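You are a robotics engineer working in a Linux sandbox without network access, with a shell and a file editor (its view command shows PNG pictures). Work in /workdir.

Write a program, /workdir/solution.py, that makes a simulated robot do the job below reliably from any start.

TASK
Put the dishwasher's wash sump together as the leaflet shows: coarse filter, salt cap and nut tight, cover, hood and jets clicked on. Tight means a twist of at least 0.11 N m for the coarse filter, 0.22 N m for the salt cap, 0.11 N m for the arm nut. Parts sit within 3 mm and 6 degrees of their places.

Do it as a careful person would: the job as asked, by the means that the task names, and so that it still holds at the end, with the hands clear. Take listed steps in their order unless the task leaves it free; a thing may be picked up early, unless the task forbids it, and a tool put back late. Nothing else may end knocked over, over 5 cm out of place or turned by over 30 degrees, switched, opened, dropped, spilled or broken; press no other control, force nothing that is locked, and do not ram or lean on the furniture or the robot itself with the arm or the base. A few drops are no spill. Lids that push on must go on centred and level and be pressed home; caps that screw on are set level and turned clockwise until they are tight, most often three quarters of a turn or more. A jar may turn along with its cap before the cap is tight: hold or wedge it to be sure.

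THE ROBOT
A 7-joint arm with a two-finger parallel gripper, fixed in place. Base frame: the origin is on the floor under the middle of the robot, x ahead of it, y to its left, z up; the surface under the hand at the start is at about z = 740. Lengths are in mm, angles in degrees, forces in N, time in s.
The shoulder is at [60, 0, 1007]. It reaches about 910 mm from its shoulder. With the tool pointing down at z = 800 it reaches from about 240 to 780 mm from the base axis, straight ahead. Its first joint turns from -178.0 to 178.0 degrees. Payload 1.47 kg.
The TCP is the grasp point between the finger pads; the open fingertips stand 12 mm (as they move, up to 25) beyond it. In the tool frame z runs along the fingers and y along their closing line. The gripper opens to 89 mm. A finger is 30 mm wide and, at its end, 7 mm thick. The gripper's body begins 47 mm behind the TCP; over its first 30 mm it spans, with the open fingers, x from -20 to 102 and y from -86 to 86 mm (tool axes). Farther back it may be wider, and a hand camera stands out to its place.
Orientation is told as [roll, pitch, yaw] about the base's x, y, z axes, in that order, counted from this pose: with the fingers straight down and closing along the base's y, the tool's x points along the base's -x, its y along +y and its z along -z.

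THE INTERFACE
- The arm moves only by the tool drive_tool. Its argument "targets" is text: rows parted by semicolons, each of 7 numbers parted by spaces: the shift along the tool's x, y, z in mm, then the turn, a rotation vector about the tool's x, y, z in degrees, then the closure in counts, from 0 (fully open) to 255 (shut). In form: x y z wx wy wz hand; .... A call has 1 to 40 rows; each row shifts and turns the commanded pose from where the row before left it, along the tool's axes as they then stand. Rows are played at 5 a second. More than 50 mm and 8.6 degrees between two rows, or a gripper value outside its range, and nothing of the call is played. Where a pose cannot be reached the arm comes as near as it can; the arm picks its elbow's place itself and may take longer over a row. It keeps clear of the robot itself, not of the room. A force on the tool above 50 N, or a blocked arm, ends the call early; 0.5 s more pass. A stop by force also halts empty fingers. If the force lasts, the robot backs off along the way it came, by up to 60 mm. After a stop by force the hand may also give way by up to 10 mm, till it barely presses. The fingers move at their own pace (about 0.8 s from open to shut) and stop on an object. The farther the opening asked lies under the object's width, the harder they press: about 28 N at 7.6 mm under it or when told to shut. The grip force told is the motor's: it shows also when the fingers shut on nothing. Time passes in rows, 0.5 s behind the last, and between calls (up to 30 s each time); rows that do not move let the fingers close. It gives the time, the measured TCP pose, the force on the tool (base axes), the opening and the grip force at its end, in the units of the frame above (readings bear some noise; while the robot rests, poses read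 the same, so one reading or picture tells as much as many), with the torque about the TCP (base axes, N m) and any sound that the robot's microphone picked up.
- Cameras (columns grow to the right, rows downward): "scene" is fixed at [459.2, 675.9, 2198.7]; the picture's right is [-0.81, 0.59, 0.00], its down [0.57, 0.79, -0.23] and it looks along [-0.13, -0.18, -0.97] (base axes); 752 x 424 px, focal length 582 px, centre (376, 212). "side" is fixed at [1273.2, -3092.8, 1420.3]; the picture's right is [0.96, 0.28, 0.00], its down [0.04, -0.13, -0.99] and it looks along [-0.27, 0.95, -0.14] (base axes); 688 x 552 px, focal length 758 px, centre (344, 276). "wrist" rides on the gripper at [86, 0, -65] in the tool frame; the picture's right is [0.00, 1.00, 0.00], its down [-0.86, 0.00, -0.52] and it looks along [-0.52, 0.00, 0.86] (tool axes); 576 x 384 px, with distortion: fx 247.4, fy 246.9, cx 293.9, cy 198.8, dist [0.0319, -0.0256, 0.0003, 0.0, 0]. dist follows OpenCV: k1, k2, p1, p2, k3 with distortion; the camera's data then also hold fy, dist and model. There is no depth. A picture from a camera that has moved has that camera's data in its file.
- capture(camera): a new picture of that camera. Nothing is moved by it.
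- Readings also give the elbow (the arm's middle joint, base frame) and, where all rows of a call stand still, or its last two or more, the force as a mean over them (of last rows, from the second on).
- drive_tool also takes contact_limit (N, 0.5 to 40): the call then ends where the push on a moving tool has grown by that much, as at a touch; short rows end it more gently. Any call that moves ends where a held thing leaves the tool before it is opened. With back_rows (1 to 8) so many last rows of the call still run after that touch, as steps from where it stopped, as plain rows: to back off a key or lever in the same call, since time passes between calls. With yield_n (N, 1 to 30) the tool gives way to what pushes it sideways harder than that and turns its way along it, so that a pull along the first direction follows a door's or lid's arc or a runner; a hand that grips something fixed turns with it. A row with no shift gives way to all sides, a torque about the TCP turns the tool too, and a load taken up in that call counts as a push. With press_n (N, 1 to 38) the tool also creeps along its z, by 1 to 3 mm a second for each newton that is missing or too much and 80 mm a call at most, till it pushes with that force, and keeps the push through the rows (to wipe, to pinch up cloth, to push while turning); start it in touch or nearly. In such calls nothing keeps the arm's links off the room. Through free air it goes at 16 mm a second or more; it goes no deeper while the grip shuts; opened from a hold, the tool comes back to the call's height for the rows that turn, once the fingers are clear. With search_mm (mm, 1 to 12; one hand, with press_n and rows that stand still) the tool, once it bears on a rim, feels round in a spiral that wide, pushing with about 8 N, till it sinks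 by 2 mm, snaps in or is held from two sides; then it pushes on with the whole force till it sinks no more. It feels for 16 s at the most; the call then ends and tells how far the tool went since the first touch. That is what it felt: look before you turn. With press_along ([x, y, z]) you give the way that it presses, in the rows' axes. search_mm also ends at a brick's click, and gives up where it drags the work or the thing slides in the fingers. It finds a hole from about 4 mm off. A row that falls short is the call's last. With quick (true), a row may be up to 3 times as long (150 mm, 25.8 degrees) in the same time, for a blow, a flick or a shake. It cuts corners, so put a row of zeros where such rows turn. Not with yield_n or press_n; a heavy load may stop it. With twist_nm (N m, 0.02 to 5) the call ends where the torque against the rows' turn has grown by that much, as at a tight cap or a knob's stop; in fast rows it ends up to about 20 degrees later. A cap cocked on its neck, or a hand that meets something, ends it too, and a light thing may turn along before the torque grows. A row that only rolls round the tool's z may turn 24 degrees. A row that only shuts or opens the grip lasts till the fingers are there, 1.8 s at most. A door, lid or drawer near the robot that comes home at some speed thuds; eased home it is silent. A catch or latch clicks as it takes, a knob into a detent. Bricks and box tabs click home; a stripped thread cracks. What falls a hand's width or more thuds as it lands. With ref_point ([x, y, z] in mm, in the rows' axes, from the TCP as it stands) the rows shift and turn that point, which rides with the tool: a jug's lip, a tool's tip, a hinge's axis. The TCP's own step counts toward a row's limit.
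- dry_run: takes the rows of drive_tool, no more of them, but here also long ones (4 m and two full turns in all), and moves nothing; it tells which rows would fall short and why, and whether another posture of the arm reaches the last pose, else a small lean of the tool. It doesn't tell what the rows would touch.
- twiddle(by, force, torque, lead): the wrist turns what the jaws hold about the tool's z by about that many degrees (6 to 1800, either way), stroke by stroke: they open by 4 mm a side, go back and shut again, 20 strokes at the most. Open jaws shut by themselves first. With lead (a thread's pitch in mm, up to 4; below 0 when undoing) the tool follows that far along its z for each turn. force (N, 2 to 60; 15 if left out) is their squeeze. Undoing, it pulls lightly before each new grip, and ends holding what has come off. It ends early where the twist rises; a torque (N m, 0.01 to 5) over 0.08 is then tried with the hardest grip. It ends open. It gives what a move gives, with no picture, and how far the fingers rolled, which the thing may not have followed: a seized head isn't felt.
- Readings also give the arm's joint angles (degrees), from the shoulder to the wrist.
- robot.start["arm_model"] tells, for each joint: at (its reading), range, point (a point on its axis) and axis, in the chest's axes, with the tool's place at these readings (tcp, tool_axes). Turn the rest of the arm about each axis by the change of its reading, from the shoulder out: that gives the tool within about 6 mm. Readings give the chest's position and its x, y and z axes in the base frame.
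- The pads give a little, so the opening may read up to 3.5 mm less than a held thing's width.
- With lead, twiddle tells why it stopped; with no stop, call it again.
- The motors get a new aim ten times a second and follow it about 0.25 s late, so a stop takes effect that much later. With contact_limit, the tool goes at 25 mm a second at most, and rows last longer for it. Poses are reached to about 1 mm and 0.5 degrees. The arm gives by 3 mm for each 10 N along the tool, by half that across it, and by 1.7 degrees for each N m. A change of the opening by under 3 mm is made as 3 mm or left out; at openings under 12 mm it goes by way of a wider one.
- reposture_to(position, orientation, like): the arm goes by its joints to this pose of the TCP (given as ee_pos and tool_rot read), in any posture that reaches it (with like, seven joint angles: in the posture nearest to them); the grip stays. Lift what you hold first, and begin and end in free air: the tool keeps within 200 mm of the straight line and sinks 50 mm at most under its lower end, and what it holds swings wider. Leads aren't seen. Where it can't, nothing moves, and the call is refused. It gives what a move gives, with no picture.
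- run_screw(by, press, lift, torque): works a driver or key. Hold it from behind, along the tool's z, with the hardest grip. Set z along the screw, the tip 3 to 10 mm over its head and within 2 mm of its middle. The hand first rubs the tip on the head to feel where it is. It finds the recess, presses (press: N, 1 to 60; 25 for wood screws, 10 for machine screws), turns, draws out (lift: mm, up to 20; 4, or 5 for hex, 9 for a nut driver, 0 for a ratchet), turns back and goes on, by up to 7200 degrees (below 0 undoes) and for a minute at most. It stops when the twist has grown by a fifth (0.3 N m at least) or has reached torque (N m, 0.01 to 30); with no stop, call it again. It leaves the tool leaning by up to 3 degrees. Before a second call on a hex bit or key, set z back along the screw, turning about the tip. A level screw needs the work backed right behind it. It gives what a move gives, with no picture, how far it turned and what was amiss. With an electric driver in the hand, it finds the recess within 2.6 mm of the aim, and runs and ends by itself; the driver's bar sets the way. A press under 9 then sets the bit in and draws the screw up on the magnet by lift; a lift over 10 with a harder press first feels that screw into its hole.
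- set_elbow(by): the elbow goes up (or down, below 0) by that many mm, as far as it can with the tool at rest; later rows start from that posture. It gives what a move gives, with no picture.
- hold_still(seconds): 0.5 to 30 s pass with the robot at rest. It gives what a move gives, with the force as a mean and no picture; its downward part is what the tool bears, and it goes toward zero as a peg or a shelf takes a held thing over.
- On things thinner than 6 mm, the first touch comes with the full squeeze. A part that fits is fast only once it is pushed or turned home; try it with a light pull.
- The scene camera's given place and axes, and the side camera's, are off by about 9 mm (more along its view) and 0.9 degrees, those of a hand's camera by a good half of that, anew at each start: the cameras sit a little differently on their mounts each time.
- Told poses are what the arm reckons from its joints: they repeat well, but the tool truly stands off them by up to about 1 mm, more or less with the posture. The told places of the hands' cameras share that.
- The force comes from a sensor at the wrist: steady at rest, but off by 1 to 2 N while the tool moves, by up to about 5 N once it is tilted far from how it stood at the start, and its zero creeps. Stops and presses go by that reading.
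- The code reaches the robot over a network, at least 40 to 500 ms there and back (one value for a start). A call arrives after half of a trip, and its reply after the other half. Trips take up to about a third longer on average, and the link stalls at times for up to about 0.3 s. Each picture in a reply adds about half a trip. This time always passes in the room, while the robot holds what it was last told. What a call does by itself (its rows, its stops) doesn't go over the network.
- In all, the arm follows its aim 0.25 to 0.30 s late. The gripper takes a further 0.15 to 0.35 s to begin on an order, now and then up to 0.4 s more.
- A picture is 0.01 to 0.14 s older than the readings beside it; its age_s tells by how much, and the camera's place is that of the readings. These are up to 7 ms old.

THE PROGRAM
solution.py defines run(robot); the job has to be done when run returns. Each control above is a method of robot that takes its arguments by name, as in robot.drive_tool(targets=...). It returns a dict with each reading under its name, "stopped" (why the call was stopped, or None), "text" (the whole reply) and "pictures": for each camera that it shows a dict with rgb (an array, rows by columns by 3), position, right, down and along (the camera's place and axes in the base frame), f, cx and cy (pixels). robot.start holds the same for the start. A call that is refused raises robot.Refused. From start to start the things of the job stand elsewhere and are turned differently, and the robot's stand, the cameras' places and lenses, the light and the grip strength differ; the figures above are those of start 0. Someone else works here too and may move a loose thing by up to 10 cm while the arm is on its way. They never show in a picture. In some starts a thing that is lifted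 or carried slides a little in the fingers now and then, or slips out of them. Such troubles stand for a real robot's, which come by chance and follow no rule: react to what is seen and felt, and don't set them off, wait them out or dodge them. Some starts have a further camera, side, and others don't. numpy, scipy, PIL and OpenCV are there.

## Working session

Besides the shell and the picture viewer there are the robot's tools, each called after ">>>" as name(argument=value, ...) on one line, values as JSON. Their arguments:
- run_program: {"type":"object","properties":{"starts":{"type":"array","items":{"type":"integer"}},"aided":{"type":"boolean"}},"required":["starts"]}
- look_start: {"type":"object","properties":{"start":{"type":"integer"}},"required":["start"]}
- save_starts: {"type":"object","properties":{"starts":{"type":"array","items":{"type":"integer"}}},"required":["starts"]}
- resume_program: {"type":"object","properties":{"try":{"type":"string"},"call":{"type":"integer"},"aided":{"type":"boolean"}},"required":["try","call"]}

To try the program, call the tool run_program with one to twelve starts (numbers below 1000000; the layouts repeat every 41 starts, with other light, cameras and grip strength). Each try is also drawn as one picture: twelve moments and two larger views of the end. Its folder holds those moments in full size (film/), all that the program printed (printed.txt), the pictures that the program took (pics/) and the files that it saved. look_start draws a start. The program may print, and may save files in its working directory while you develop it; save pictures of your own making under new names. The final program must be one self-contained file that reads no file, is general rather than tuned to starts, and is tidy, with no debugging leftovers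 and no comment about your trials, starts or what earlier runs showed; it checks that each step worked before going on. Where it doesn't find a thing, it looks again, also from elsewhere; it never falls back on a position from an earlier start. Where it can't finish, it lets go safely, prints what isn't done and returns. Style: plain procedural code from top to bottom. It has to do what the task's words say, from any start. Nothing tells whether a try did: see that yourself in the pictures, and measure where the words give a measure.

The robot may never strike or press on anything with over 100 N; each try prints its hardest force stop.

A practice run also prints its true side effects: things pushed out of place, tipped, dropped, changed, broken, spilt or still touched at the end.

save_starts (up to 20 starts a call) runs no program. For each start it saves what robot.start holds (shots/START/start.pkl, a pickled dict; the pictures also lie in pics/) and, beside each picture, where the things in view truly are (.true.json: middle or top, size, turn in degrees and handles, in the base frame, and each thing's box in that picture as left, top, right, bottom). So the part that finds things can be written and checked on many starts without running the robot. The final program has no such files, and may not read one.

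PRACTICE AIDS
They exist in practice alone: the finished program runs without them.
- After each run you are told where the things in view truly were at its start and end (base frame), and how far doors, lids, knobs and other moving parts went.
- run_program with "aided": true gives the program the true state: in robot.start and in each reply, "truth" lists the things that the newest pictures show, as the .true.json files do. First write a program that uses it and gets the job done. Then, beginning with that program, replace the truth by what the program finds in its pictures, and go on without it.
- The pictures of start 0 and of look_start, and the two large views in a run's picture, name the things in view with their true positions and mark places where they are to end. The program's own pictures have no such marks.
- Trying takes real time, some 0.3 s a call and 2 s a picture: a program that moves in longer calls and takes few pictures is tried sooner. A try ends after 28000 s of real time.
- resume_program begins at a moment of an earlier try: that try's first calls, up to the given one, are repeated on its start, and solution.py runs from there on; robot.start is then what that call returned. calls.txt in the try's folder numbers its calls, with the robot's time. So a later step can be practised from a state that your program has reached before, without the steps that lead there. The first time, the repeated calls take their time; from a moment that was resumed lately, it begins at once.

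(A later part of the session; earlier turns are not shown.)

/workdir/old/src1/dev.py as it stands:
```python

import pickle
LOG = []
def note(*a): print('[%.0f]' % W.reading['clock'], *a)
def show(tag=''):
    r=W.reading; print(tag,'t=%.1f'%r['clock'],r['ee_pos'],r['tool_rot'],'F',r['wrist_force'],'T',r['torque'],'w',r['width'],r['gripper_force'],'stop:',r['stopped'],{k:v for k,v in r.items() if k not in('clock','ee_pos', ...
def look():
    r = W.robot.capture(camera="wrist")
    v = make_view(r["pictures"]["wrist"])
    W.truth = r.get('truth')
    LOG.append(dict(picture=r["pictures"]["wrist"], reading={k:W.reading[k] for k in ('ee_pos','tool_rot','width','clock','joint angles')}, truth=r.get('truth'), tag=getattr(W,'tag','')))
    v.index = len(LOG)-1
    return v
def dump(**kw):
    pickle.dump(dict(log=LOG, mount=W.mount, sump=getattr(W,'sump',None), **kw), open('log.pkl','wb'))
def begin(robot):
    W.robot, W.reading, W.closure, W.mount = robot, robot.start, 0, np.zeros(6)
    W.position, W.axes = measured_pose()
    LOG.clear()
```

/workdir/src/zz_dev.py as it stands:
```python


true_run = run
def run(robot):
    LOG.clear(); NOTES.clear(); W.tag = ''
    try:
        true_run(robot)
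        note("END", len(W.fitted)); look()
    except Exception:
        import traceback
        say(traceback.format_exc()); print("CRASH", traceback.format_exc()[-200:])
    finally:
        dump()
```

View /workdir/m.png

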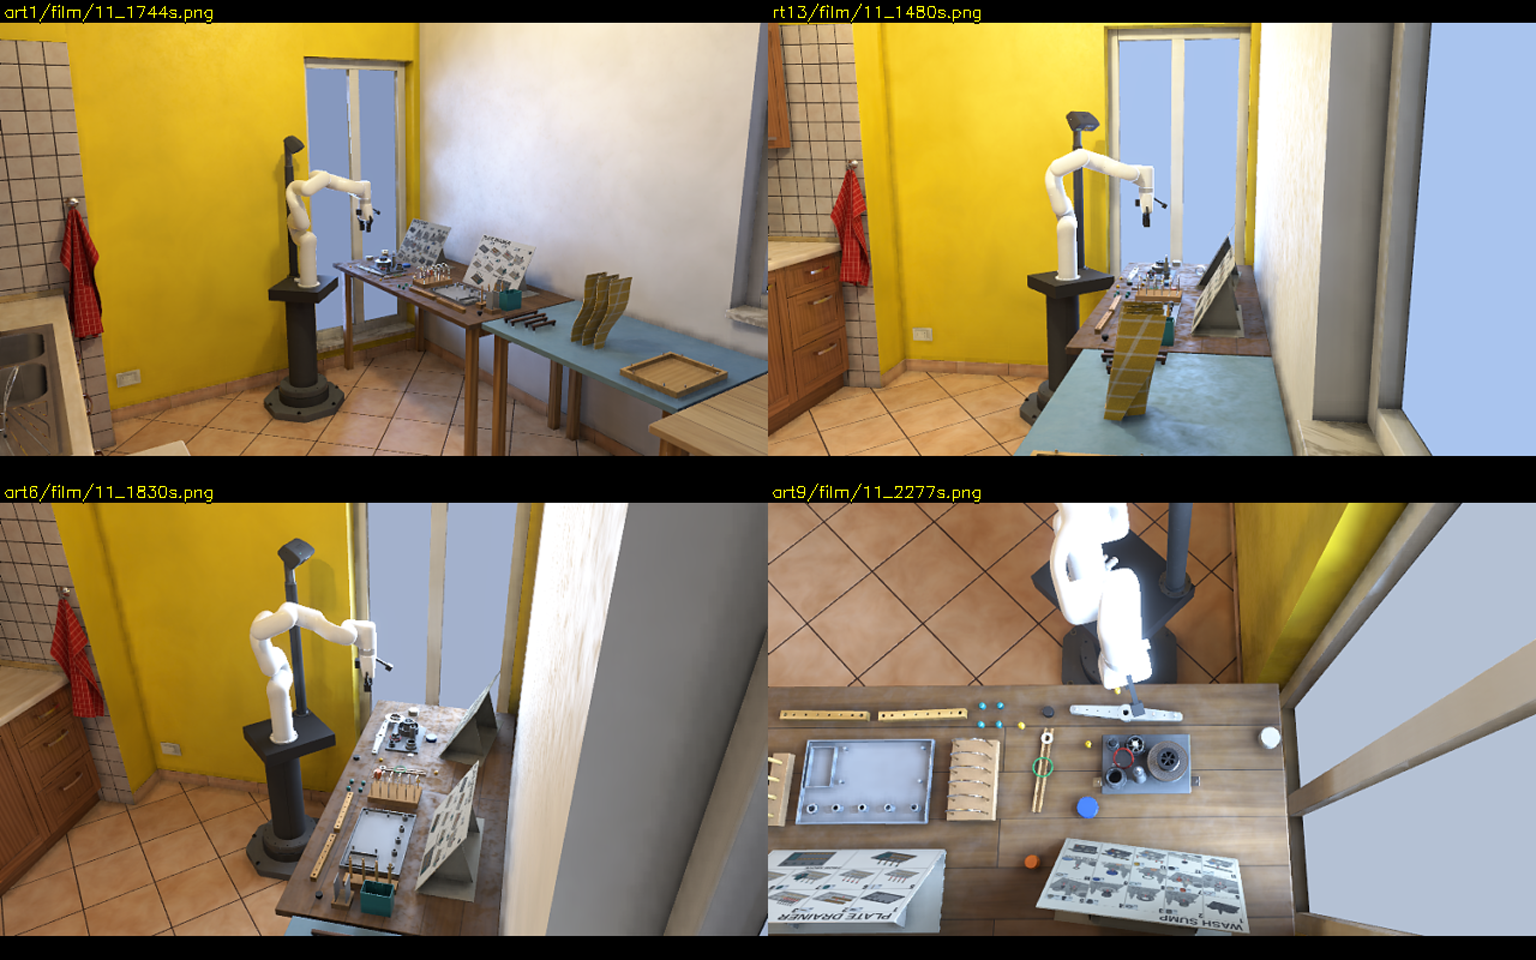

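```bash
cd /workdir; sec(){ awk -v a="$2" -v b="$3" '$0~a{f=1} f{print} $0~b{exit}' runs/$1/notes.txt | grep -v "flip\|likely\|NARROW\|missing\|sight" | cut -c1-${4:-120}; }; sec 033_start1 "RECOVERED check" "FAILED imp" | head -24; echo; sec 033_start6 "pick filter pl" "FAILED filter" | head -16; echo;  sec 033_start9 "pick pump seal" "FAILED pump" | head -16; echo; sec 033_start2 "pick check" "RECOVERED check" | head -50
```

```text
[891] RECOVERED check valve 217
[891] pick impeller [ 82. 198.   0.] tilt 0 heading -89 lean 0
[910] DROPPED impeller [-26.   6. 137.]
[913] LOST the impeller slipped out of the fingers
[981] inspect impeller [113. 264.  15.] tilt 113 score 0.55 TRUE[ 1.8  1.6 -1.5] t113
[981] drag impeller [116. 254.  37.] -135 20 18.0
[1016] LOST there was no room to grip the impeller
[1087] inspect impeller [114. 265.  15.] tilt 113 score 0.53 TRUE[ 1.  -0.2 -1.6] t114
[1087] drag impeller [118. 256.  37.] -135 20 18.0
[1118] LOST there was no room to grip the impeller
[1187] inspect impeller [114. 265.  15.] tilt 113 score 0.57 TRUE[ 1.   0.3 -1.6] t114
[1187] drag impeller [117. 255.  37.] -135 20 18.0
[1214] LOST there was no room to grip the impeller
[1284] inspect impeller [114. 265.  15.] tilt 113 score 0.57 TRUE[ 1.   0.3 -1.6] t114
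[1284] drag impeller [118. 256.  37.] -135 20 18.0
[1316] LOST there was no room to grip the impeller
[1386] inspect impeller [114. 265.  15.] tilt 114 score 0.51 TRUE[ 1.  -0.4 -1.7] t114
[1386] drag impeller [117. 256.  37.] -135 20 18.0
[1420] LOST there was no room to grip the impeller
[1492] inspect impeller [114. 264.  15.] tilt 114 score 0.56 TRUE[ 1.8  0.9 -1.7] t114
[1492] drag impeller [117. 256.  37.] -135 20 18.0
[1521] LOST there was no room to grip the impeller
[1521] FAILED impeller

[283] pick filter plate [-138.  197.    0.] tilt 0 heading 135 lean 0
[306] DROPPED filter plate [-28.  83. 101.]
[310] LOST the filter plate slipped out of the fingers
[368] inspect filter plate [-80. 153.  17.] tilt 10 score 0.70 TRUE[ 1.2 -1.5  0.6] t11
[368] pick filter plate [-81. 152.   8.] tilt 10 heading 58 lean -21
[387] LOST the fingers met something at the filter plate
[444] inspect filter plate [-81. 153.  16.] tilt 166 score 0.56 TRUE[ 1.8 -1.   2.1] t11
[444] pick filter plate [-81. 155.  25.] tilt 166 heading -102 lean -14
[464] LOST the fingers met something at the filter plate
[522] inspect filter plate [-81. 153.  16.] tilt 13 score 0.67 TRUE[ 1.8 -0.1  2.2] t11
[522] pick filter plate [-83. 152.   7.] tilt 13 heading 62 lean 34
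[546] LOST the fingers met something at the filter plate
[603] inspect filter plate [-81. 155.  18.] tilt 8 score 0.58 TRUE[ 2.7 -2.6 -0.4] t11
[603] pick filter plate [-82. 155.   9.] tilt 8 heading 175 lean -21
[624] LOST the fingers met something at the filter plate
[684] inspect filter plate [-84. 155.  15.] tilt 175 score 0.57 TRUE[ 2.  -0.3  1.5] t10

[1814] pick pump seal [  92. -268.    9.] tilt 0 heading -141 lean 35
[1832] DROPPED pump seal [-63.  -7. 102.]
[1835] LOST the pump seal slipped out of the fingers
[1886] inspect pump seal [-20. -54.  26.] tilt 28 score 0.72 TRUE[ 1.1  0.2 -0.3] t29
[1886] drag pump seal [-43. -49.  39.] -75 20 1.6638806322989357
[1907] LOST there was no room to grip the pump seal
[1959] inspect pump seal [-19. -54.  26.] tilt 27 score 0.72 TRUE[ 1.3  0.2 -0.3] t28
[1959] drag pump seal [-40. -45.  39.] -60 20 2.892342929614145
[1980] LOST there was no room to grip the pump seal
[2030] inspect pump seal [-17. -57.  26.] tilt 26 score 0.77 TRUE[ 0.6 -0.2  0. ] t27
[2030] drag pump seal [-37. -46.  39.] -75 20 3.05299955266491
[2049] LOST there was no room to grip the pump seal
[2103] inspect pump seal [-13. -56.  25.] tilt 26 score 0.74 TRUE[ 0.3  0.3 -0.3] t26
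[2103] drag pump seal [-36. -50.  37.] -60 0 3.3050119888183076
[2120] LOST there was no room to grip the pump seal
[2174] inspect pump seal [-11. -55.  25.] tilt 25 score 0.73 TRUE[ 0.8 -0.3 -0.3] t26

[400] pick check valve [-177. -287.    0.] tilt 0 heading 68 lean 0
[419] DROPPED check valve [-177. -287.  105.]
[422] LOST the check valve slipped out of the fingers
[482] inspect check valve [-190. -275.   14.] tilt 126 score 0.19 TRUE[-4.9 -5.9 -5. ] t90
[513] inspect check valve [-96. 230.  15.] tilt 99 score 0.08 TRUE[ 288.  -428.8   -6.5] t90
[544] inspect check valve [-99. 283.  18.] tilt 124 score 0.07 
[585] LOST there was no room to grip the check valve
[645] inspect check valve [-190. -276.   14.] tilt 129 score 0.19 TRUE[-5.  -5.2 -5.4] t90
[673] inspect check valve [-96. 231.  15.] tilt 109 score 0.08 TRUE[ 288.5 -429.    -6. ] t90
[706] inspect check valve [-98. 279.  19.] tilt 132 score 0.07 
[743] LOST there was no room to grip the check valve
[796] inspect check valve [-198. -275.    9.] tilt 87 score 0.35 TRUE[ 1.   0.  -0.4] t90
[825] inspect check valve [-96. 230.  16.] tilt 102 score 0.08 TRUE[ 287.6 -428.5   -6.8] t90
[856] inspect check valve [-99. 283.  18.] tilt 128 score 0.08 
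[892] LOST there was no room to grip the check valve
[949] inspect check valve [-198. -276.    9.] tilt 89 score 0.39 TRUE[ 0.5 -0.2 -0. ] t90
[980] inspect check valve [-96. 231.  15.] tilt 101 score 0.09 TRUE[ 288.5 -428.9   -6.4] t90
[1013] inspect check valve [-97. 291.  23.] tilt 128 score 0.06 
[1013] pick check valve [-185. -285.    9.] tilt 89 heading 131 lean 0
[1036] set aside check valve [  53. -306.   42.] heading -106 lean 62 of 88
[1083] inspect check valve [  44. -329.    9.] tilt 93 score 0.50 TRUE[ 0.7 -0.2  0. ] t90
[1083] pick check valve [  49. -314.   10.] tilt 93 heading -107 lean 55
[1118] set aside check valve [ 111. -149.   28.] heading 45 lean 57 of 148
[1157] REFUSED
[1173] SHORT [ 4.2 16.7  1. ] [83.6, 77.3, -109.6, 69.4, -93.0, -81.2, 175.2]
[1175] SHORT [ 4.3 16.5  0.5] [83.6, 77.3, -109.5, 69.5, -92.9, -81.1, 175.1]
[1176] SHORT [ 4.3 16.5  0.5] [83.6, 77.3, -109.5, 69.5, -92.9, -81.1, 175.1]
[1176] LOST the arm fell short of its pose
[1182] ELBOW [115.1, 43.4, -91.8, 92.7, -136.6, -89.5, 140.4]
[1238] inspect check valve [ 110. -149.    9.] tilt 90 score 0.49 TRUE[ 1.  -0.7  0. ] t90
[1238] pick check valve [  99. -160.    9.] tilt 90 heading -125 lean 27
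[1265] set aside check valve [  47. -301.   37.] heading 104 lean -35 of -62
[1316] inspect check valve [  51. -330.    9.] tilt 96 score 0.44 TRUE[ 0.6 -0.9  0.1] t90
[1316] pick check valve [  50. -314.   11.] tilt 96 heading 96 lean -21
[1335] set aside check valve [  44. -316.   31.] heading 14 lean -26 of -117
[1385] inspect check valve [  49. -315.    9.] tilt 95 score 0.44 TRUE[ 0.1 -0.5  0. ] t90
[1385] pick check valve [  64. -311.   10.] tilt 95 heading -179 lean -7
[1414] set aside check valve [  53. -304.   43.] heading -106 lean 62 of 87
[1454] inspect check valve [  52. -307.   16.] tilt 0 score 0.58 TRUE[ 0.8 -1.3  0.1] t0
[1454] pick check valve [  52. -307.    0.] tilt 0 heading 105 lean 0
[1486] in hand 0.31 -> 0.35 False [-1.  -0.   0.5] tilt 0 11.5 TRUE[0.3 0.2 0.2] t0 TRUE[ 0.7 -0.7  0.7] t0
[1496] inserted to 29.7 of 12 [ 0.3 -1.5 -0.3]
[1507] STOP stopped in row 3: it sank and bears again, or is held from two sides;  11.5 [337.4, 374.3, 798.7] [0.2, -1.5
[1507] SEARCH stopped in row 3: it sank and bears again, or is held from two sides; the commanded pose is now the measur
[1509] inserted to 11.7 of 12 [ 0.1 -1.5  0.3]
[1512] SITS check valve score 0.40 against 0.27 TRUE[ 0.5 -1.7  0.1] t0
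[1512] RECOVERED check valve 1112
```

```bash
cd /workdir; ls; wc -l src/*.py; cat mk.sh
```

```text
ba2.pkl
ba2.py
e20.py
e21.py
e30.py
e31.py
e33.py
ed.py
fit3.pkl
m.png
mk.sh
mont.py
mos.py
off.py
old
pics
prof.py
runs
sc.py
sh.py
shots
solution.py
src
start0
t1.py
t2.py
t3.py
v
x1.py
x2.py
   92 src/a_head.py
  179 src/b_motion.py
   86 src/c_camera.py
  140 src/d_sump.py
   32 src/dev.py
  157 src/e_shapes.py
  196 src/f_search.py
  194 src/g_plan.py
  195 src/g_zhunt.py
  331 src/h_handle.py
  310 src/i_steps.py
   67 src/z_run.py
   13 src/zz_dev.py
 1992 total
cd /workdir && cat src/[a-y]_*.py src/dev.py src/z_run.py src/zz_dev.py $1 > solution.py && python -m pyflakes solution.py 2>/dev/null | grep -v "redefinition\|unused"; python -c "import solution"
```

```bash
cd /workdir/src; cat a_head.py b_motion.py
```

```text
"""Assembles the dishwasher's wash sump in the order of its leaflet.

Lengths are in mm, angles in degrees, forces in N.  A tool pose is a position, a heading (the
compass direction of the hand camera's side) and a lean (of the fingers toward that side).
The sump's frame has u toward the leaflet, v along the sump to the left and z up from the table.
A thing's pose is its foot (the middle of its underside) and its axes.
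"""
from functools import lru_cache
from types import SimpleNamespace

import cv2
import numpy as np
from scipy.optimize import least_squares
from scipy.spatial import cKDTree
from scipy.spatial.transform import Rotation

UP = np.array([0.0, 0.0, 1.0])
SHOULDER = np.array([60.0, 0.0, 1007.0])
TABLE_Z = 740.0
FULL_OPENING = 88.7
MAX_SWING = 158.0       # heading against the arm's own bearing that the last joint allows

# Bosses of the sump: u, v, height of the rim, inner radius of the rim.
BOSSES = {
    "bowl": (0.0, 54.9, 43.3, 45.8),
    "pump": (-44.1, -26.3, 33.3, 18.3),
    "valve": (-48.2, -83.4, 31.3, 9.5),
    "salt": (37.8, -75.4, 43.3, 16.8),
    "tower": (33.8, -16.8, 84.1, 13.1),
}

# Half of each part's section, as (radius, height) corners.
PROFILES = {
    "fine filter": ((20.6, 0), (23.8, 0), (23.8, 45.6), (20.8, 45.6)),
    "filter plate": ((24.7, 0), (27, 0), (27, 4.4), (49.3, 4.4), (49.6, 7.3), (27.5, 7), (27.3, 18.9), (24.7, 18.6)),
    "coarse filter": ((16.5, 0), (19, 0), (19.8, 36), (26.8, 36), (26.5, 47.6), (17, 47.6)),
    "check valve": ((0, 0), (8.7, 0), (9, 15.8), (6, 21), (5.6, 31.9), (0, 31.9)),
    "impeller": ((2, 0), (17.1, 0), (17.1, 1.6), (7, 2), (7, 34), (0, 34)),
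    "pump seal": ((22.7, 0), (26.6, 0), (26.6, 3.6), (22.6, 3.6)),
    "valve hood": ((13.3, 0), (16.3, 0), (16.4, 26.1), (14.3, 29), (0, 29), (0, 26), (13.3, 26)),
    "pump cover": ((22, 0), (25.9, 0), (26.1, 22.1), (23.4, 26), (0, 26), (0, 23), (22, 23)),
    "salt seal": ((21.9, 0), (25.6, 0), (25.6, 3.6), (21.8, 3.6)),
    "salt cap": ((22, 0), (25.9, 0), (25.9, 18.2), (24.5, 20), (0, 20), (0, 17), (22, 17)),
    "bearing ring": ((7.6, 0), (14.7, 0), (14.8, 3.6), (7.3, 3.6)),
    "spray arm": ((7.2, 0), (21.7, 0), (21.7, 18), (7.2, 18)),
    "arm nut": ((4, 0), (13.9, 0), (14.1, 15.5), (12.1, 18), (0, 18), (0, 14), (4, 14)),
    "spray jet": ((4.7, 0), (7.7, 0), (8, 12), (4.4, 16), (1.6, 16), (1.8, 10), (4.7, 10)),
}
# Colours against the table's: log brightness, red over blue, green over both.
COLOURS = {
    "fine filter": (0.2, -0.16, 0), "filter plate": (0.3, -0.26, 0), "coarse filter": (-0.32, -0.4, -0.03),
    "check valve": (-0.5, -0.33, -0.02), "impeller": (0.22, -0.19, 0.01), "pump seal": (-0.04, 0.65, -0.32),
    "valve hood": (-0.06, 0.95, 0.06), "pump cover": (0.48, -0.18, 0.01), "salt seal": (0.02, -0.47, 0.47),
    "salt cap": (-0.05, -1.07, -0.07), "bearing ring": (0.55, -0.16, 0.02), "spray arm": (0.55, -0.26, 0.02),
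    "arm nut": (-0.46, -0.22, -0.02), "spray jet": (0.24, 0.66, 0.33),
}
RINGS = ("pump seal", "salt seal", "bearing ring")
REVERSIBLE = RINGS + ("fine filter",)    # the same either way up
REST_HEIGHT = 9.0       # the rings come on a pair of rails
PEGS = (-128.0, 72.0, 128.0)            # along the spray arm, for the jets
NOZZLES = (-100.0, -72.0, -42.0, 42.0, 100.0)

# How a part is gripped: the width between the fingers, the height of their tips over its foot,
# and the height of the point that they hold when it has tipped over.
GRIPS = {
    "fine filter": (47.3, 30, 23), "filter plate": (55, 10, 14), "coarse filter": (53.5, 38.5, 42),
    "check valve": (11.6, 22, 27), "impeller": (13.6, 24, 5), "pump seal": (4, -2, 2), "valve hood": (32.3, 10, 14),
    "pump cover": (51.8, 8, 12), "salt seal": (4, -2, 2), "salt cap": (52, 5, 10), "bearing ring": (29, -2, 2),
    "spray arm": (43.2, 4, 10), "arm nut": (27.6, 6, 9), "spray jet": (15.9, 4, 7),
}
LEAN_RANGE = (-35.0, 62.0)      # beyond it the camera or the wrist would meet the table
SEALS = {"pump seal": -115.0, "salt seal": 95.0}    # with the heading on the sump at which each is laid
SEAL_LEAN = 35.0        # a soft seal is pinched by its wall, with a corner of the fingers
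CARRY_HEIGHT = 58.0     # clears every loose part, wherever it has been put
RIGHTING = 30.0         # a part that is let go at a smaller tilt falls back on its foot
NO_HEADWAY = 28.0       # the cost of a grasp that leaves a part on its side
TRIES = 10              # for each step

W = SimpleNamespace()   # what is known about the robot and the work


class Mishap(Exception):
    """Something went wrong that a fresh look and another try may put right."""


class NotFound(Mishap):
    """A part did not turn up in any look."""


class NoWay(Mishap):
    """A move was not begun, for want of room."""


# ---------------------------------------------------------------- moving the arm

def wrap(angle):
    return (angle + 180.0) % 360.0 - 180.0


def unit(vectors):
    return vectors / (np.linalg.norm(vectors, axis=-1, keepdims=True) + 1e-9)


def direction(angle):
    return np.array([np.cos(np.radians(angle)), np.sin(np.radians(angle)), 0.0])


def bearing(point):
    return np.degrees(np.arctan2(point[1] - SHOULDER[1], point[0] - SHOULDER[0]))


def reach(point):
    return np.hypot(point[0] - SHOULDER[0], point[1] - SHOULDER[1])


def tool_axes(heading, lean=0.0):
    """The tool's x, y and z as columns."""
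    c, s = np.cos(np.radians(lean)), np.sin(np.radians(lean))
    x, z = c * direction(heading) + s * UP, s * direction(heading) - c * UP
    return np.column_stack([x, np.cross(z, x), z])


def heading_and_lean(axes):
    heading = np.degrees(np.arctan2(axes[0, 1], -axes[1, 1]))
    return heading, np.degrees(np.arctan2(axes[2, 0], -axes[2, 2]))


def measured_pose():
    turn = Rotation.from_euler("xyz", W.reading["tool_rot"], degrees=True).as_matrix()
    return np.array(W.reading["ee_pos"], float), turn @ np.diag([-1.0, 1.0, -1.0])


def tip_length(opening):
    """How far the fingertips stand beyond the TCP."""
    return np.interp(opening, [0, 16, 26, 37, 47, 58, 68, 78, 89],
                     [24.4, 25.3, 25.2, 24.6, 23.4, 21.6, 19.4, 16.6, 12.5])


def counts(opening):
    return int(np.clip(round(255 * (1 - opening / FULL_OPENING)), 0, 255))


def joint_angles(position, axes):
    """The arm's posture for a pose, with the elbow up, and the distance from shoulder to wrist."""
    x, y, z = axes.T
    flange = position - 247 * z - SHOULDER
    forearm = unit(flange)
    for _ in range(5):
        offset = unit(forearm - (forearm @ z) * z)
        wrist = flange - 76 * offset
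        span, outward = np.linalg.norm(wrist), unit(wrist * [1, 1, 0])
        rise = np.arcsin(wrist[2] / span)
        slope = rise - np.arccos(np.clip((span ** 2 + 34716) / (702.4 * span), -1, 1)) - 0.2225
        forearm = np.cos(slope) * outward + np.sin(slope) * UP
    upper = 1.3935 - rise - np.arccos(np.clip((span ** 2 - 34716) / (595.4 * span), -1, 1))
    left = np.cross(UP, outward)
    return np.degrees([np.arctan2(outward[1], outward[0]), upper, 0, np.pi / 2 - slope - upper,
                       np.arctan2(z @ left, z @ np.cross(left, forearm)), np.arccos(forearm @ z),
                       -np.arctan2(offset @ y, offset @ x)]), span


def in_reach(position, axes, spare=8.0):
    """Whether the arm gets to this pose with its wrist well bent and its joints within range."""
    angles, span = joint_angles(position, axes)
    return (138 + spare < span < 649 - spare and abs(angles[4]) < 108 - spare
            and angles[5] > 8 + spare and abs(angles[6]) < 168 - spare)


def reposture(position, axes, share=1.0):
    """Go to a pose by the joints, that share of the way to the posture with the elbow up."""
    angles = Rotation.from_matrix(axes @ np.diag([-1.0, 1.0, -1.0])).as_euler("xyz", degrees=True)
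    like = share * joint_angles(position, axes)[0] + (1 - share) * np.array(W.reading["joint angles"])
    W.reading = W.robot.reposture_to(position=position.tolist(), orientation=angles.tolist(), like=like.tolist())
    W.position, W.axes = position, axes
    check_hold()


def raise_elbow():
    """The elbow drifts sideways as the tool moves about: bring it back up, in stages that keep the tool still."""
    before = np.inf
    while 12 < abs(W.reading["joint angles"][2]) < before - 5:
        before = abs(W.reading["joint angles"][2])
        try:
            reposture(W.position, W.axes, min(1.0, 18 / before))
        except W.robot.Refused:
            note("REFUSED")
            return
    if abs(W.reading["joint angles"][2]) > 35: note("ELBOW", W.reading["joint angles"])


def check_hold():
    if W.held and W.reading["width"] < 0.55 * W.grip_width:
        kind, W.held = W.held.kind, None
        W.tumbled.add(kind)
        raise Mishap("the %s slipped out of the fingers" % kind)


def drive(poses, **options):
    """Play a list of (position, axes) as rows; returns why it stopped early, or None."""
    for first in range(0, len(poses), 40):
        rows = []
        for position, axes in poses[first:first + 40]:
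            shift = W.axes.T @ (position - W.position)
            turn = Rotation.from_matrix(W.axes.T @ axes).as_rotvec(degrees=True)
            rows.append(" ".join("%.3f" % x for x in [*shift, *turn]) + " %d" % W.closure)
            W.position, W.axes = position, axes
        W.reading = W.robot.drive_tool(targets="; ".join(rows), **options)
        W.heard += str(W.reading.get("heard") or "")
        if W.reading.get("heard"): note("heard", W.reading["heard"])
        stopped = W.reading["stopped"]
        if stopped:
            if "as was asked" not in stopped: note("STOP", stopped[:70], W.reading["width"], W.reading["ee_pos"], W.reading["wrist_force"])
            W.position, W.axes = measured_pose()
        check_hold()
        if stopped:
            return stopped
    return None


def path_from(start, heading0, lean0, position, heading, lean, step):
    """Poses along a straight line that bends round the robot, with the wrist within its range."""
    heading0 = bearing(start) + wrap(heading0 - bearing(start))
    heading = bearing(position) + wrap(heading - bearing(position))
    swing0, swing = heading0 - bearing(start), heading - bearing(position)
    nearest = min(reach(start), reach(position), 300.0)
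    t = np.linspace(0, 1, 201)
    points = start + t[:, None] * (position - start)
    flat = points[:, :2] - SHOULDER[:2]
    points[:, :2] = SHOULDER[:2] + flat * np.maximum(1, nearest / np.hypot(*flat.T))[:, None]
    headings = heading0 + t * (heading - heading0)
    limit = max(abs(swing0), abs(swing), MAX_SWING)
    headings = np.clip(headings, bearing(points.T) - limit, bearing(points.T) + limit)
    leans = lean0 + t * (lean - lean0)
    cost = np.maximum(np.linalg.norm(np.diff(points, axis=0), axis=1) / step,
                      np.hypot(np.diff(headings), np.diff(leans)) / 7.5)
    cost = np.r_[0, np.cumsum(cost + 1e-9)]
    marks = np.linspace(0, cost[-1], int(np.ceil(cost[-1])) + 1)[1:]
    table = np.column_stack([np.interp(marks, cost, x) for x in (*points.T, headings, leans)])
    return [(row[:3], tool_axes(row[3], row[4])) for row in table]


def move(position, heading=None, lean=None, step=40.0, **options):
    """Move along a line and come to rest; returns why it stopped early, or None."""
    now = heading_and_lean(W.axes)
    poses = path_from(W.position, *now, np.array(position, float), now[0] if heading is None else heading,
                      now[1] if lean is None else lean, step)
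    return drive(poses + poses[-1:], **options)


def correct_pose(tolerance):
    """In free air, take out what is left between the pose asked for and the pose reached."""
    goal = W.position, *heading_and_lean(W.axes)
    for _ in range(2):
        position, axes = measured_pose()
        miss, askew = position - goal[0], np.degrees(Rotation.from_matrix(axes.T @ W.axes).magnitude())
        if np.hypot(*miss[:2]) < tolerance and abs(miss[2]) < 0.7 and askew < 0.6:
            return
        W.position, W.axes = W.position + 0.7 * miss, W.axes if askew < 0.6 else axes
        move(*goal)
    if np.linalg.norm(measured_pose()[0] - goal[0]) > 3:
        raise Mishap("the arm does not reach its pose")


def set_opening(opening):
    W.closure = counts(opening)
    drive([(W.position, W.axes)])
    return W.reading["width"]


def force():
    return np.array(W.reading["wrist_force"], float)
```

```bash
cd /workdir/src; cat h_handle.py
```

```text
# ---------------------------------------------------------------- choosing a grasp

def is_upright(thing):
    return tilt_of(thing) < (45 if thing.kind in SEALS else 7)


def on_rest(thing):
    return thing.kind in RINGS and cKDTree(W.rest).query(thing.foot)[0] < 15


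def grasp_position(thing, axes):
    """Where the TCP has to be to grip an upright part with the tool at these axes."""
    width, tips, _ = GRIPS[thing.kind]
    point, slant = thing.foot, axes[2, 0]
    inset = min(8.0, 40 * abs(slant))
    if thing.kind in SEALS:
        normal, inset = thing.axes[:, 2], 6.0
        point = point + (size_of(thing.kind)[0] - 2) * unit(axes[:, 1] - (axes[:, 1] @ normal) * normal) + axes[:, 1]
    height = max(point[2] + tips, W.sump[2] + 0.5) + (15 - inset) * abs(slant)
    return np.array([*point[:2], height]) + np.sign(slant) * inset * axes[:, 0] - tip_length(width) * axes[:, 2]


def grip_width(thing):
    """What the fingers hold; an impeller that has tipped over is taken by its disc."""
    return 2 * size_of(thing.kind)[0] if thing.kind == "impeller" and not is_upright(thing) else GRIPS[thing.kind][0]


def jaw_gap(thing):
    """The opening with which the fingers go round a part."""
    if thing.kind in SEALS:
        return grip_width(thing) + 8.5
    return grip_width(thing) + (11 if is_upright(thing) else 15)


def in_tool(thing, position, axes):
    return make_thing(thing.kind, (thing.foot - position) @ axes, axes.T @ thing.axes)


def upright_lean(held):
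    """The lean at which a held part is upright."""
    middle_lean = np.mean(LEAN_RANGE)
    return middle_lean + wrap(np.degrees(np.arctan2(held.axes[0, 2], -held.axes[2, 2])) - middle_lean)


def standing_leans(held, tilt_before):
    """Leans at which to put a held part down, as (cost, lean): nearly upright or else on its side, with little to fall."""
    ideal, choices = upright_lean(held), []
    on_side = NO_HEADWAY if tilt_before < 125 else 12
    for lean in {np.clip(ideal + step, *LEAN_RANGE) for step in np.arange(-126, 127, 7.0)}:
        axes = tool_axes(0, lean)
        fall = max(0.0, hand_depth(axes, GRIPS[held.kind][0]) - part_depth(held, axes))
        tilt = abs(ideal - lean)
        choices.append(((tilt / 4 if tilt < RIGHTING else on_side + abs(tilt - 90) / 3) + fall, lean))
    return sorted(choices)


def upright_grasps(thing, leans):
    """Ways to grip a part that stands upright, as (cost, thing, heading, lean, position)."""
    headings = bearing(thing.foot) + np.arange(-150, 151, 10.0)
    if thing.kind == "spray arm":
        headings = azimuth(thing.axes[:, 0]) + np.array([0, 180])
    swing, weight = wrap(heading_and_lean(W.axes)[0] - bearing(W.position)), 1 / 120
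    if thing.kind in SEALS:
        swing, weight = SEALS[thing.kind], 1 / 25
    return [(weight * abs(wrap(heading - bearing(thing.foot)) - swing) + 6 * (lean != 0) + abs(lean) / 20,
             thing, heading, lean, grasp_position(thing, tool_axes(heading, lean)))
            for lean in ((SEAL_LEAN,) if thing.kind in SEALS else leans) for heading in headings]


def tipped_grasps(thing):
    """Ways to grip a part that has tipped over, such that a change of the lean stands it up or helps to."""
    width, height = grip_width(thing), GRIPS[thing.kind][2]
    headings = azimuth(thing.axes[:, 0 if thing.kind == "spray arm" else 2]) + np.array([0, 180])
    turns = (0, -12, 12) if 25 < tilt_of(thing) < 155 or thing.kind == "spray arm" else np.arange(-75, 91, 15)
    own, grasps = points_of(thing), []
    for lean in np.linspace(*LEAN_RANGE, 15):
        for heading in headings:
            axes = tool_axes(heading, lean)
            for side, depth in np.stack(np.meshgrid((-11, -6, 0, 6, 11), (3, 6, 10)), -1).reshape(-1, 2):
                offset = np.array([side, 0, tip_length(width) - depth])
                point = thing.foot + height * thing.axes[:, 2]
                position = point - axes @ offset
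                if (position[2] - hand_depth(axes, width) > W.sump[2] + 1
                        and all(clearance(own, position + rise * UP, axes, [gap]) > 0
                                for rise, gap in ((0, width + 5), (0, width + 13), (10, width + 13), (20, width + 13)))):
                    cost = abs(side) / 6 + (10 - depth) / 3
                    cost += standing_leans(in_tool(thing, position, axes), tilt_of(thing))[0][0]
                    grasps += [(cost + abs(turn) * (0.3 if len(turns) == 3 else 0.02 * np.sin(np.radians(tilt_of(thing))) * 10),
                                thing, heading + turn, lean, point - tool_axes(heading + turn, lean) @ offset)
                               for turn in turns]
    return grasps


def plan_grasp(thing, extra=(), easy=False):
    """The best way to grip a part, as (thing, heading, lean, position), or None where there is no room.

    An easy grasp is straight from above, or stands a tipped part up."""
    points = np.concatenate([obstacles(but=thing), *extra])
    points = points[np.linalg.norm(points[:, :2] - thing.foot[:2], axis=1) < 400]
    if is_upright(thing):
        grasps = upright_grasps(thing, (0,) if easy else (0, 10, -10, 20, -20, 30, 38, 45))
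    else:
        grasps = tipped_grasps(thing) + (tipped_grasps(flipped(thing)) if thing.kind in REVERSIBLE else [])
    best = (-np.inf, None)
    for cost, *grasp in sorted(grasps, key=lambda entry: entry[0]):
        if 13 - cost < best[0] or (easy and cost > NO_HEADWAY):
            break
        _, heading, lean, position = grasp
        room = pose_margin(points, position, tool_axes(heading, lean), (grip_width(thing), jaw_gap(thing)))
        failures = sum(np.linalg.norm(position - place) < 15 and abs(wrap(heading - way)) < 35 for place, way in W.blocked)
        value = min(room, 9) + 2 * min(room, 2) - cost - 8 * failures
        if room > (-2.6 if on_rest(thing) else 0.5) and value > best[0]:
            best = (value, grasp)
    return best[1]


# ---------------------------------------------------------------- picking up and setting down

def sight(thing):
    """Look at an upright part from where the hand is, and set its place right; False if it is not there."""
    view = add_tints(look(), W.table)
    shifts = level_shifts(18, 0.75)
    thing.foot = thing.foot + shifts[edge_score(thing, [view], shifts).argmax()]
    if thing.kind == "spray arm":
        turn_arm(thing, [view], np.arange(-9, 9.1, 1.0))
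    else:
        refine(thing, [view], np.eye(3)[:2])
    note("sight", thing.kind, round(thing.score, 2), miss(thing))
    return thing.score > 0.3


def lower(height, limit=3.0, step=1.5):
    """Go gently till the TCP is at that height or something is touched; True at a touch."""
    position, axes = W.position, W.axes
    stopped = move([*position[:2], height], step=step, contact_limit=limit)
    if stopped:
        W.position, W.axes = np.array([*position[:2], W.position[2]]), axes
    return bool(stopped)


def drag(thing):
    """Draw a part out of a tight corner, with the shut fingertips on its top."""
    own, points = points_of(thing), obstacles(but=thing)
    points = points[np.linalg.norm(points[:, :2] - thing.foot[:2], axis=1) < 400]
    tree, tops = cKDTree(points), own[own[:, 2] > own[:, 2].max() - 1.5]

    def freedom(way):
        u, v, _ = in_sump(own + way).T
        gaps = [min(tree.query(own + share * way)[0].min(), 25 * share) for share in (0.15, 0.4, 0.7, 1)]
        return sum(gaps) - 99 * (u.min() < -195 or v.max() > 330)

    ways = sorted((direction(angle) for angle in range(0, 360, 15)), key=lambda way: -freedom(45 * way))[:8]
    for way in [length * way for length in (45, 22) for way in ways]:
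        contact = tops[(tops @ way).argmax()]
        poses = [(contact - tool_axes(heading, lean) @ [-13 * np.sign(lean), 0, tip_length(0)], heading, lean)
                 for lean in (0, 20, -20) for heading in bearing(contact) + np.arange(-150, 151, 15.0)]
        rooms = [min(pose_margin(points, position + share * way, tool_axes(heading, lean), [0]) for share in (0, 0.5, 1))
                 - abs(lean) / 10 for position, heading, lean in poses]
        if max(rooms) > 1:
            position, heading, lean = poses[np.argmax(rooms)]
            note("drag", thing.kind, in_sump(contact).round(), round(azimuth(way) - W.sump[3]), lean, max(rooms))
            travel(position + 20 * UP, heading, lean, 0)
            W.loose = [other for other in W.loose if other is not thing]
            W.tumbled.add(thing.kind)
            if lower(position[2] - 4, 3):
                move(W.position + way - 0.7 * UP, step=4, contact_limit=12)
            lower(W.position[2] + 25, 12, 5)
            return


def pick_up(loose):
    """Grip a loose part where it lies, and lift it off."""
    if abs(W.reading["joint angles"][2]) > 35:
        withdraw()
    plan = plan_grasp(loose)
    if plan is None:
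        drag(loose)
        raise Mishap("there was no room to grip the " + loose.kind)
    thing, heading, lean, position = plan
    kind, axes, top = thing.kind, tool_axes(heading, lean), points_of(thing)[:, 2].max()
    note("pick", kind, in_sump(thing.foot).round(), "tilt %.0f" % tilt_of(thing), "heading", round(wrap(heading - W.sump[3])), "lean", round(lean))
    hover = max(position[2] + 25, max(W.sump[2] + CARRY_HEIGHT + 3, top + 10) + hand_depth(axes, GRIPS[kind][0]))
    W.blocked.append((position, heading))
    travel([*position[:2], hover], heading, lean, jaw_gap(thing))
    if is_upright(thing):
        if not sight(thing):
            W.loose = [other for other in W.loose if other is not loose]
            raise Mishap("the %s is not where it was" % kind)
        if kind == "spray arm":
            heading += wrap(2 * (azimuth(thing.axes[:, 0]) - heading)) / 2
        position = grasp_position(thing, tool_axes(heading, lean))
    move([*position[:2], hover], heading, lean)
    correct_pose(0.9)
    W.loose = [other for other in W.loose if other is not loose]
    if not lower(top + hand_depth(axes, GRIPS[kind][0]) + 4, 4, 5):
        lower(position[2], 4, 2.5)
    if W.position[2] > position[2] + (4.2 if kind in RINGS else 3.2):
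        raise Mishap("the fingers met something at the " + kind)
    W.grip_width = set_opening(0)
    width = grip_width(thing)
    if not GRIPS[kind][0] - 2.5 < W.grip_width < (width + 2.5 if is_upright(thing) else 2 * size_of(kind)[0] + 3):
        note("width", W.grip_width)
        set_opening(max(jaw_gap(thing), W.grip_width + 6))
        raise Mishap("the fingers missed the " + kind)
    W.held, W.picked_tilt = in_tool(thing, measured_pose()[0], W.axes), tilt_of(thing)
    square_up()
    if lower(W.position[2] + 8, 12, 4):
        let_go(20)
        raise Mishap("the %s does not come free" % kind)
    W.blocked.pop()


def square_up():
    """The pads centre a part between them and turn it square to them."""
    held = W.held
    if held.kind != "spray arm":
        held = swung(held, Rotation.align_vectors([held.axes[:, 2] * [1, 0, 1]], [held.axes[:, 2]])[0].as_matrix())
    held.foot[1] = 2 - size_of(held.kind)[0] if held.kind in SEALS else 0
    W.held = held


def check_grip():
    """Look at the held part, and note where it has slid to in the fingers; returns the view."""
    view = add_tints(look(), W.table)
    expected = carried(view.tcp, view.tool)
    x, y, z = view.tool.T
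    if expected.kind in SEALS:
        pitches = [swung(expected, turned(pitch, y)) for pitch in (0, -8, 8)]
        seen = best_match(pitches, [view], grid_of((x, 10, 0.75), (z, 10, 0.75)))
        moved = refine(seen, [view], [x, z], np.eye(3)[:2]).score > 0.4
    else:
        shifts = grid_of((x, 7, 0.5), (z, 7, 0.5))
        scores = edge_score(expected, [view], shifts) - 0.035 * np.linalg.norm(shifts, axis=1)
        seen = make_thing(expected.kind, expected.foot + shifts[scores.argmax()], expected.axes)
        seen.score = edge_score(seen, [view])[0]
        moved = seen.score > edge_score(expected, [view])[0] + 0.15
    note("in hand", "%.2f -> %.2f" % (edge_score(expected, [view])[0], seen.score), moved, ((seen.foot - expected.foot) @ view.tool).round(1), "tilt %.0f" % tilt_of(seen), W.reading["width"], miss(expected), miss(seen))
    if moved:
        W.held = in_tool(seen, view.tcp, view.tool)
    return view


def let_go(rise, gap=None):
    """Open the fingers a little and draw them up off the part."""
    thing, W.held = carried(), None
    set_opening(gap or W.grip_width + 8)
    go(path_from(W.position, *heading_and_lean(W.axes), W.position + rise * UP, *heading_and_lean(W.axes), 12))
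    return thing


def tcp_for(foot, axes):
    """Where the TCP has to be for the held part's foot to be there."""
    return foot - axes @ W.held.foot


def free_spot(lean, extra):
    """A pose that puts the held part on the table where it is easy to take again, or None."""
    kind, heading, tilt = W.held.kind, heading_and_lean(W.axes)[0], abs(lean - upright_lean(W.held))
    points = np.concatenate([obstacles(), *extra])
    tree = cKDTree(points[:, :2])
    spots = on_sump(*np.mgrid[-160:200:15, -330:300:15].reshape(2, -1))
    room = tree.query(spots[:, :2])[0] - size_of(kind)[0]
    value = np.minimum(room, 50) - np.linalg.norm(spots - W.position, axis=1) / 25
    if tilt > 5:
        u, v, _ = in_sump(spots).T
        value += np.minimum(np.minimum(u + 213, 346 - v), 130) / 2
    for place, _ in W.blocked:
        value -= 40 * (np.linalg.norm(spots[:, :2] - place[:2], axis=1) < 50)
    value[(reach(spots.T) < 280) | (reach(spots.T) > 660) | (room < 12)] = -np.inf
    trials = 0
    for spot in spots[np.argsort(-value)[:min(80, np.isfinite(value).sum())]]:
        for new_heading in sorted(bearing(spot) + np.arange(-150, 151, 15.0), key=lambda h: abs(wrap(h - heading))):
            axes = tool_axes(new_heading, lean)
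            position = spot - (axes @ middle(W.held)) * [1, 1, 0] + depth_under_tcp(axes) * UP
            lying = carried(position, axes)
            outside = points_of(lying)
            if (pose_margin(points, position, axes, [W.grip_width + 11]) > 8 and tree.query(outside[:, :2])[0].min() > 10
                    and in_sump(outside)[:, 0].min() > -205):
                trials += tilt >= RIGHTING
                if trials > 40 or plan_grasp(lying if tilt >= RIGHTING else make_thing(kind, spot, turned(new_heading)), extra, True):
                    return position, new_heading
                if tilt < RIGHTING:
                    break
    return None


def set_aside(extra=(), firm=True):
    """Put the held part on a free spot of the table, as nearly upright as the grip allows; returns it as it lies."""
    kind = W.held.kind
    for _, lean in standing_leans(W.held, W.picked_tilt)[:8]:
        spot = free_spot(lean, extra)
        if spot:
            break
    else:
        raise Mishap("there is no free spot for the " + kind)
    position, heading = spot
    sure = firm and W.picked_tilt < 10 and abs(lean - upright_lean(W.held)) < 5 and kind not in SEALS
    note("set aside", kind, in_sump(position).round(), "heading", round(wrap(heading - W.sump[3])), "lean %.0f of %.0f" % (lean, upright_lean(W.held)))
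    W.blocked.append((position, heading))
    travel(position + CARRY_HEIGHT * UP, heading, lean)
    if not lower(position[2] + 12, 3, 5):
        lower(position[2] - 6)
    thing = let_go(size_of(kind)[1] + 10, W.grip_width + 11)
    if sure or kind == "spray arm":
        thing = make_thing(kind, [*thing.foot[:2], W.sump[2]], turned(azimuth(thing.axes[:, 0])))
    else:
        thing = inspect(kind, np.array([*middle(thing)[:2], W.sump[2] + size_of(kind)[1] / 2]))
    if thing is None:
        W.tumbled.add(kind)
        raise Mishap("the %s did not stay where it was put" % kind)
    W.blocked.pop()
    W.loose.append(thing)
    return thing


def take(thing):
    """Pick a part up, by way of the table till it is upright in a straight grip."""
    for _ in range(6):
        pick_up(thing)
        if W.picked_tilt < 10 and (thing.kind in SEALS or abs(upright_lean(W.held)) < 2):
            return
        thing = set_aside()
    raise Mishap("the %s does not stand up" % thing.kind)


def fetch(kind):
    """Take a part of this kind into the hand; one that lies tipped over goes first, before it gets in the way."""
    if not any(thing.kind == kind for thing in W.loose):
        look_again(kind)
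    take(max((thing for thing in W.loose if thing.kind == kind), key=tilt_of))
```

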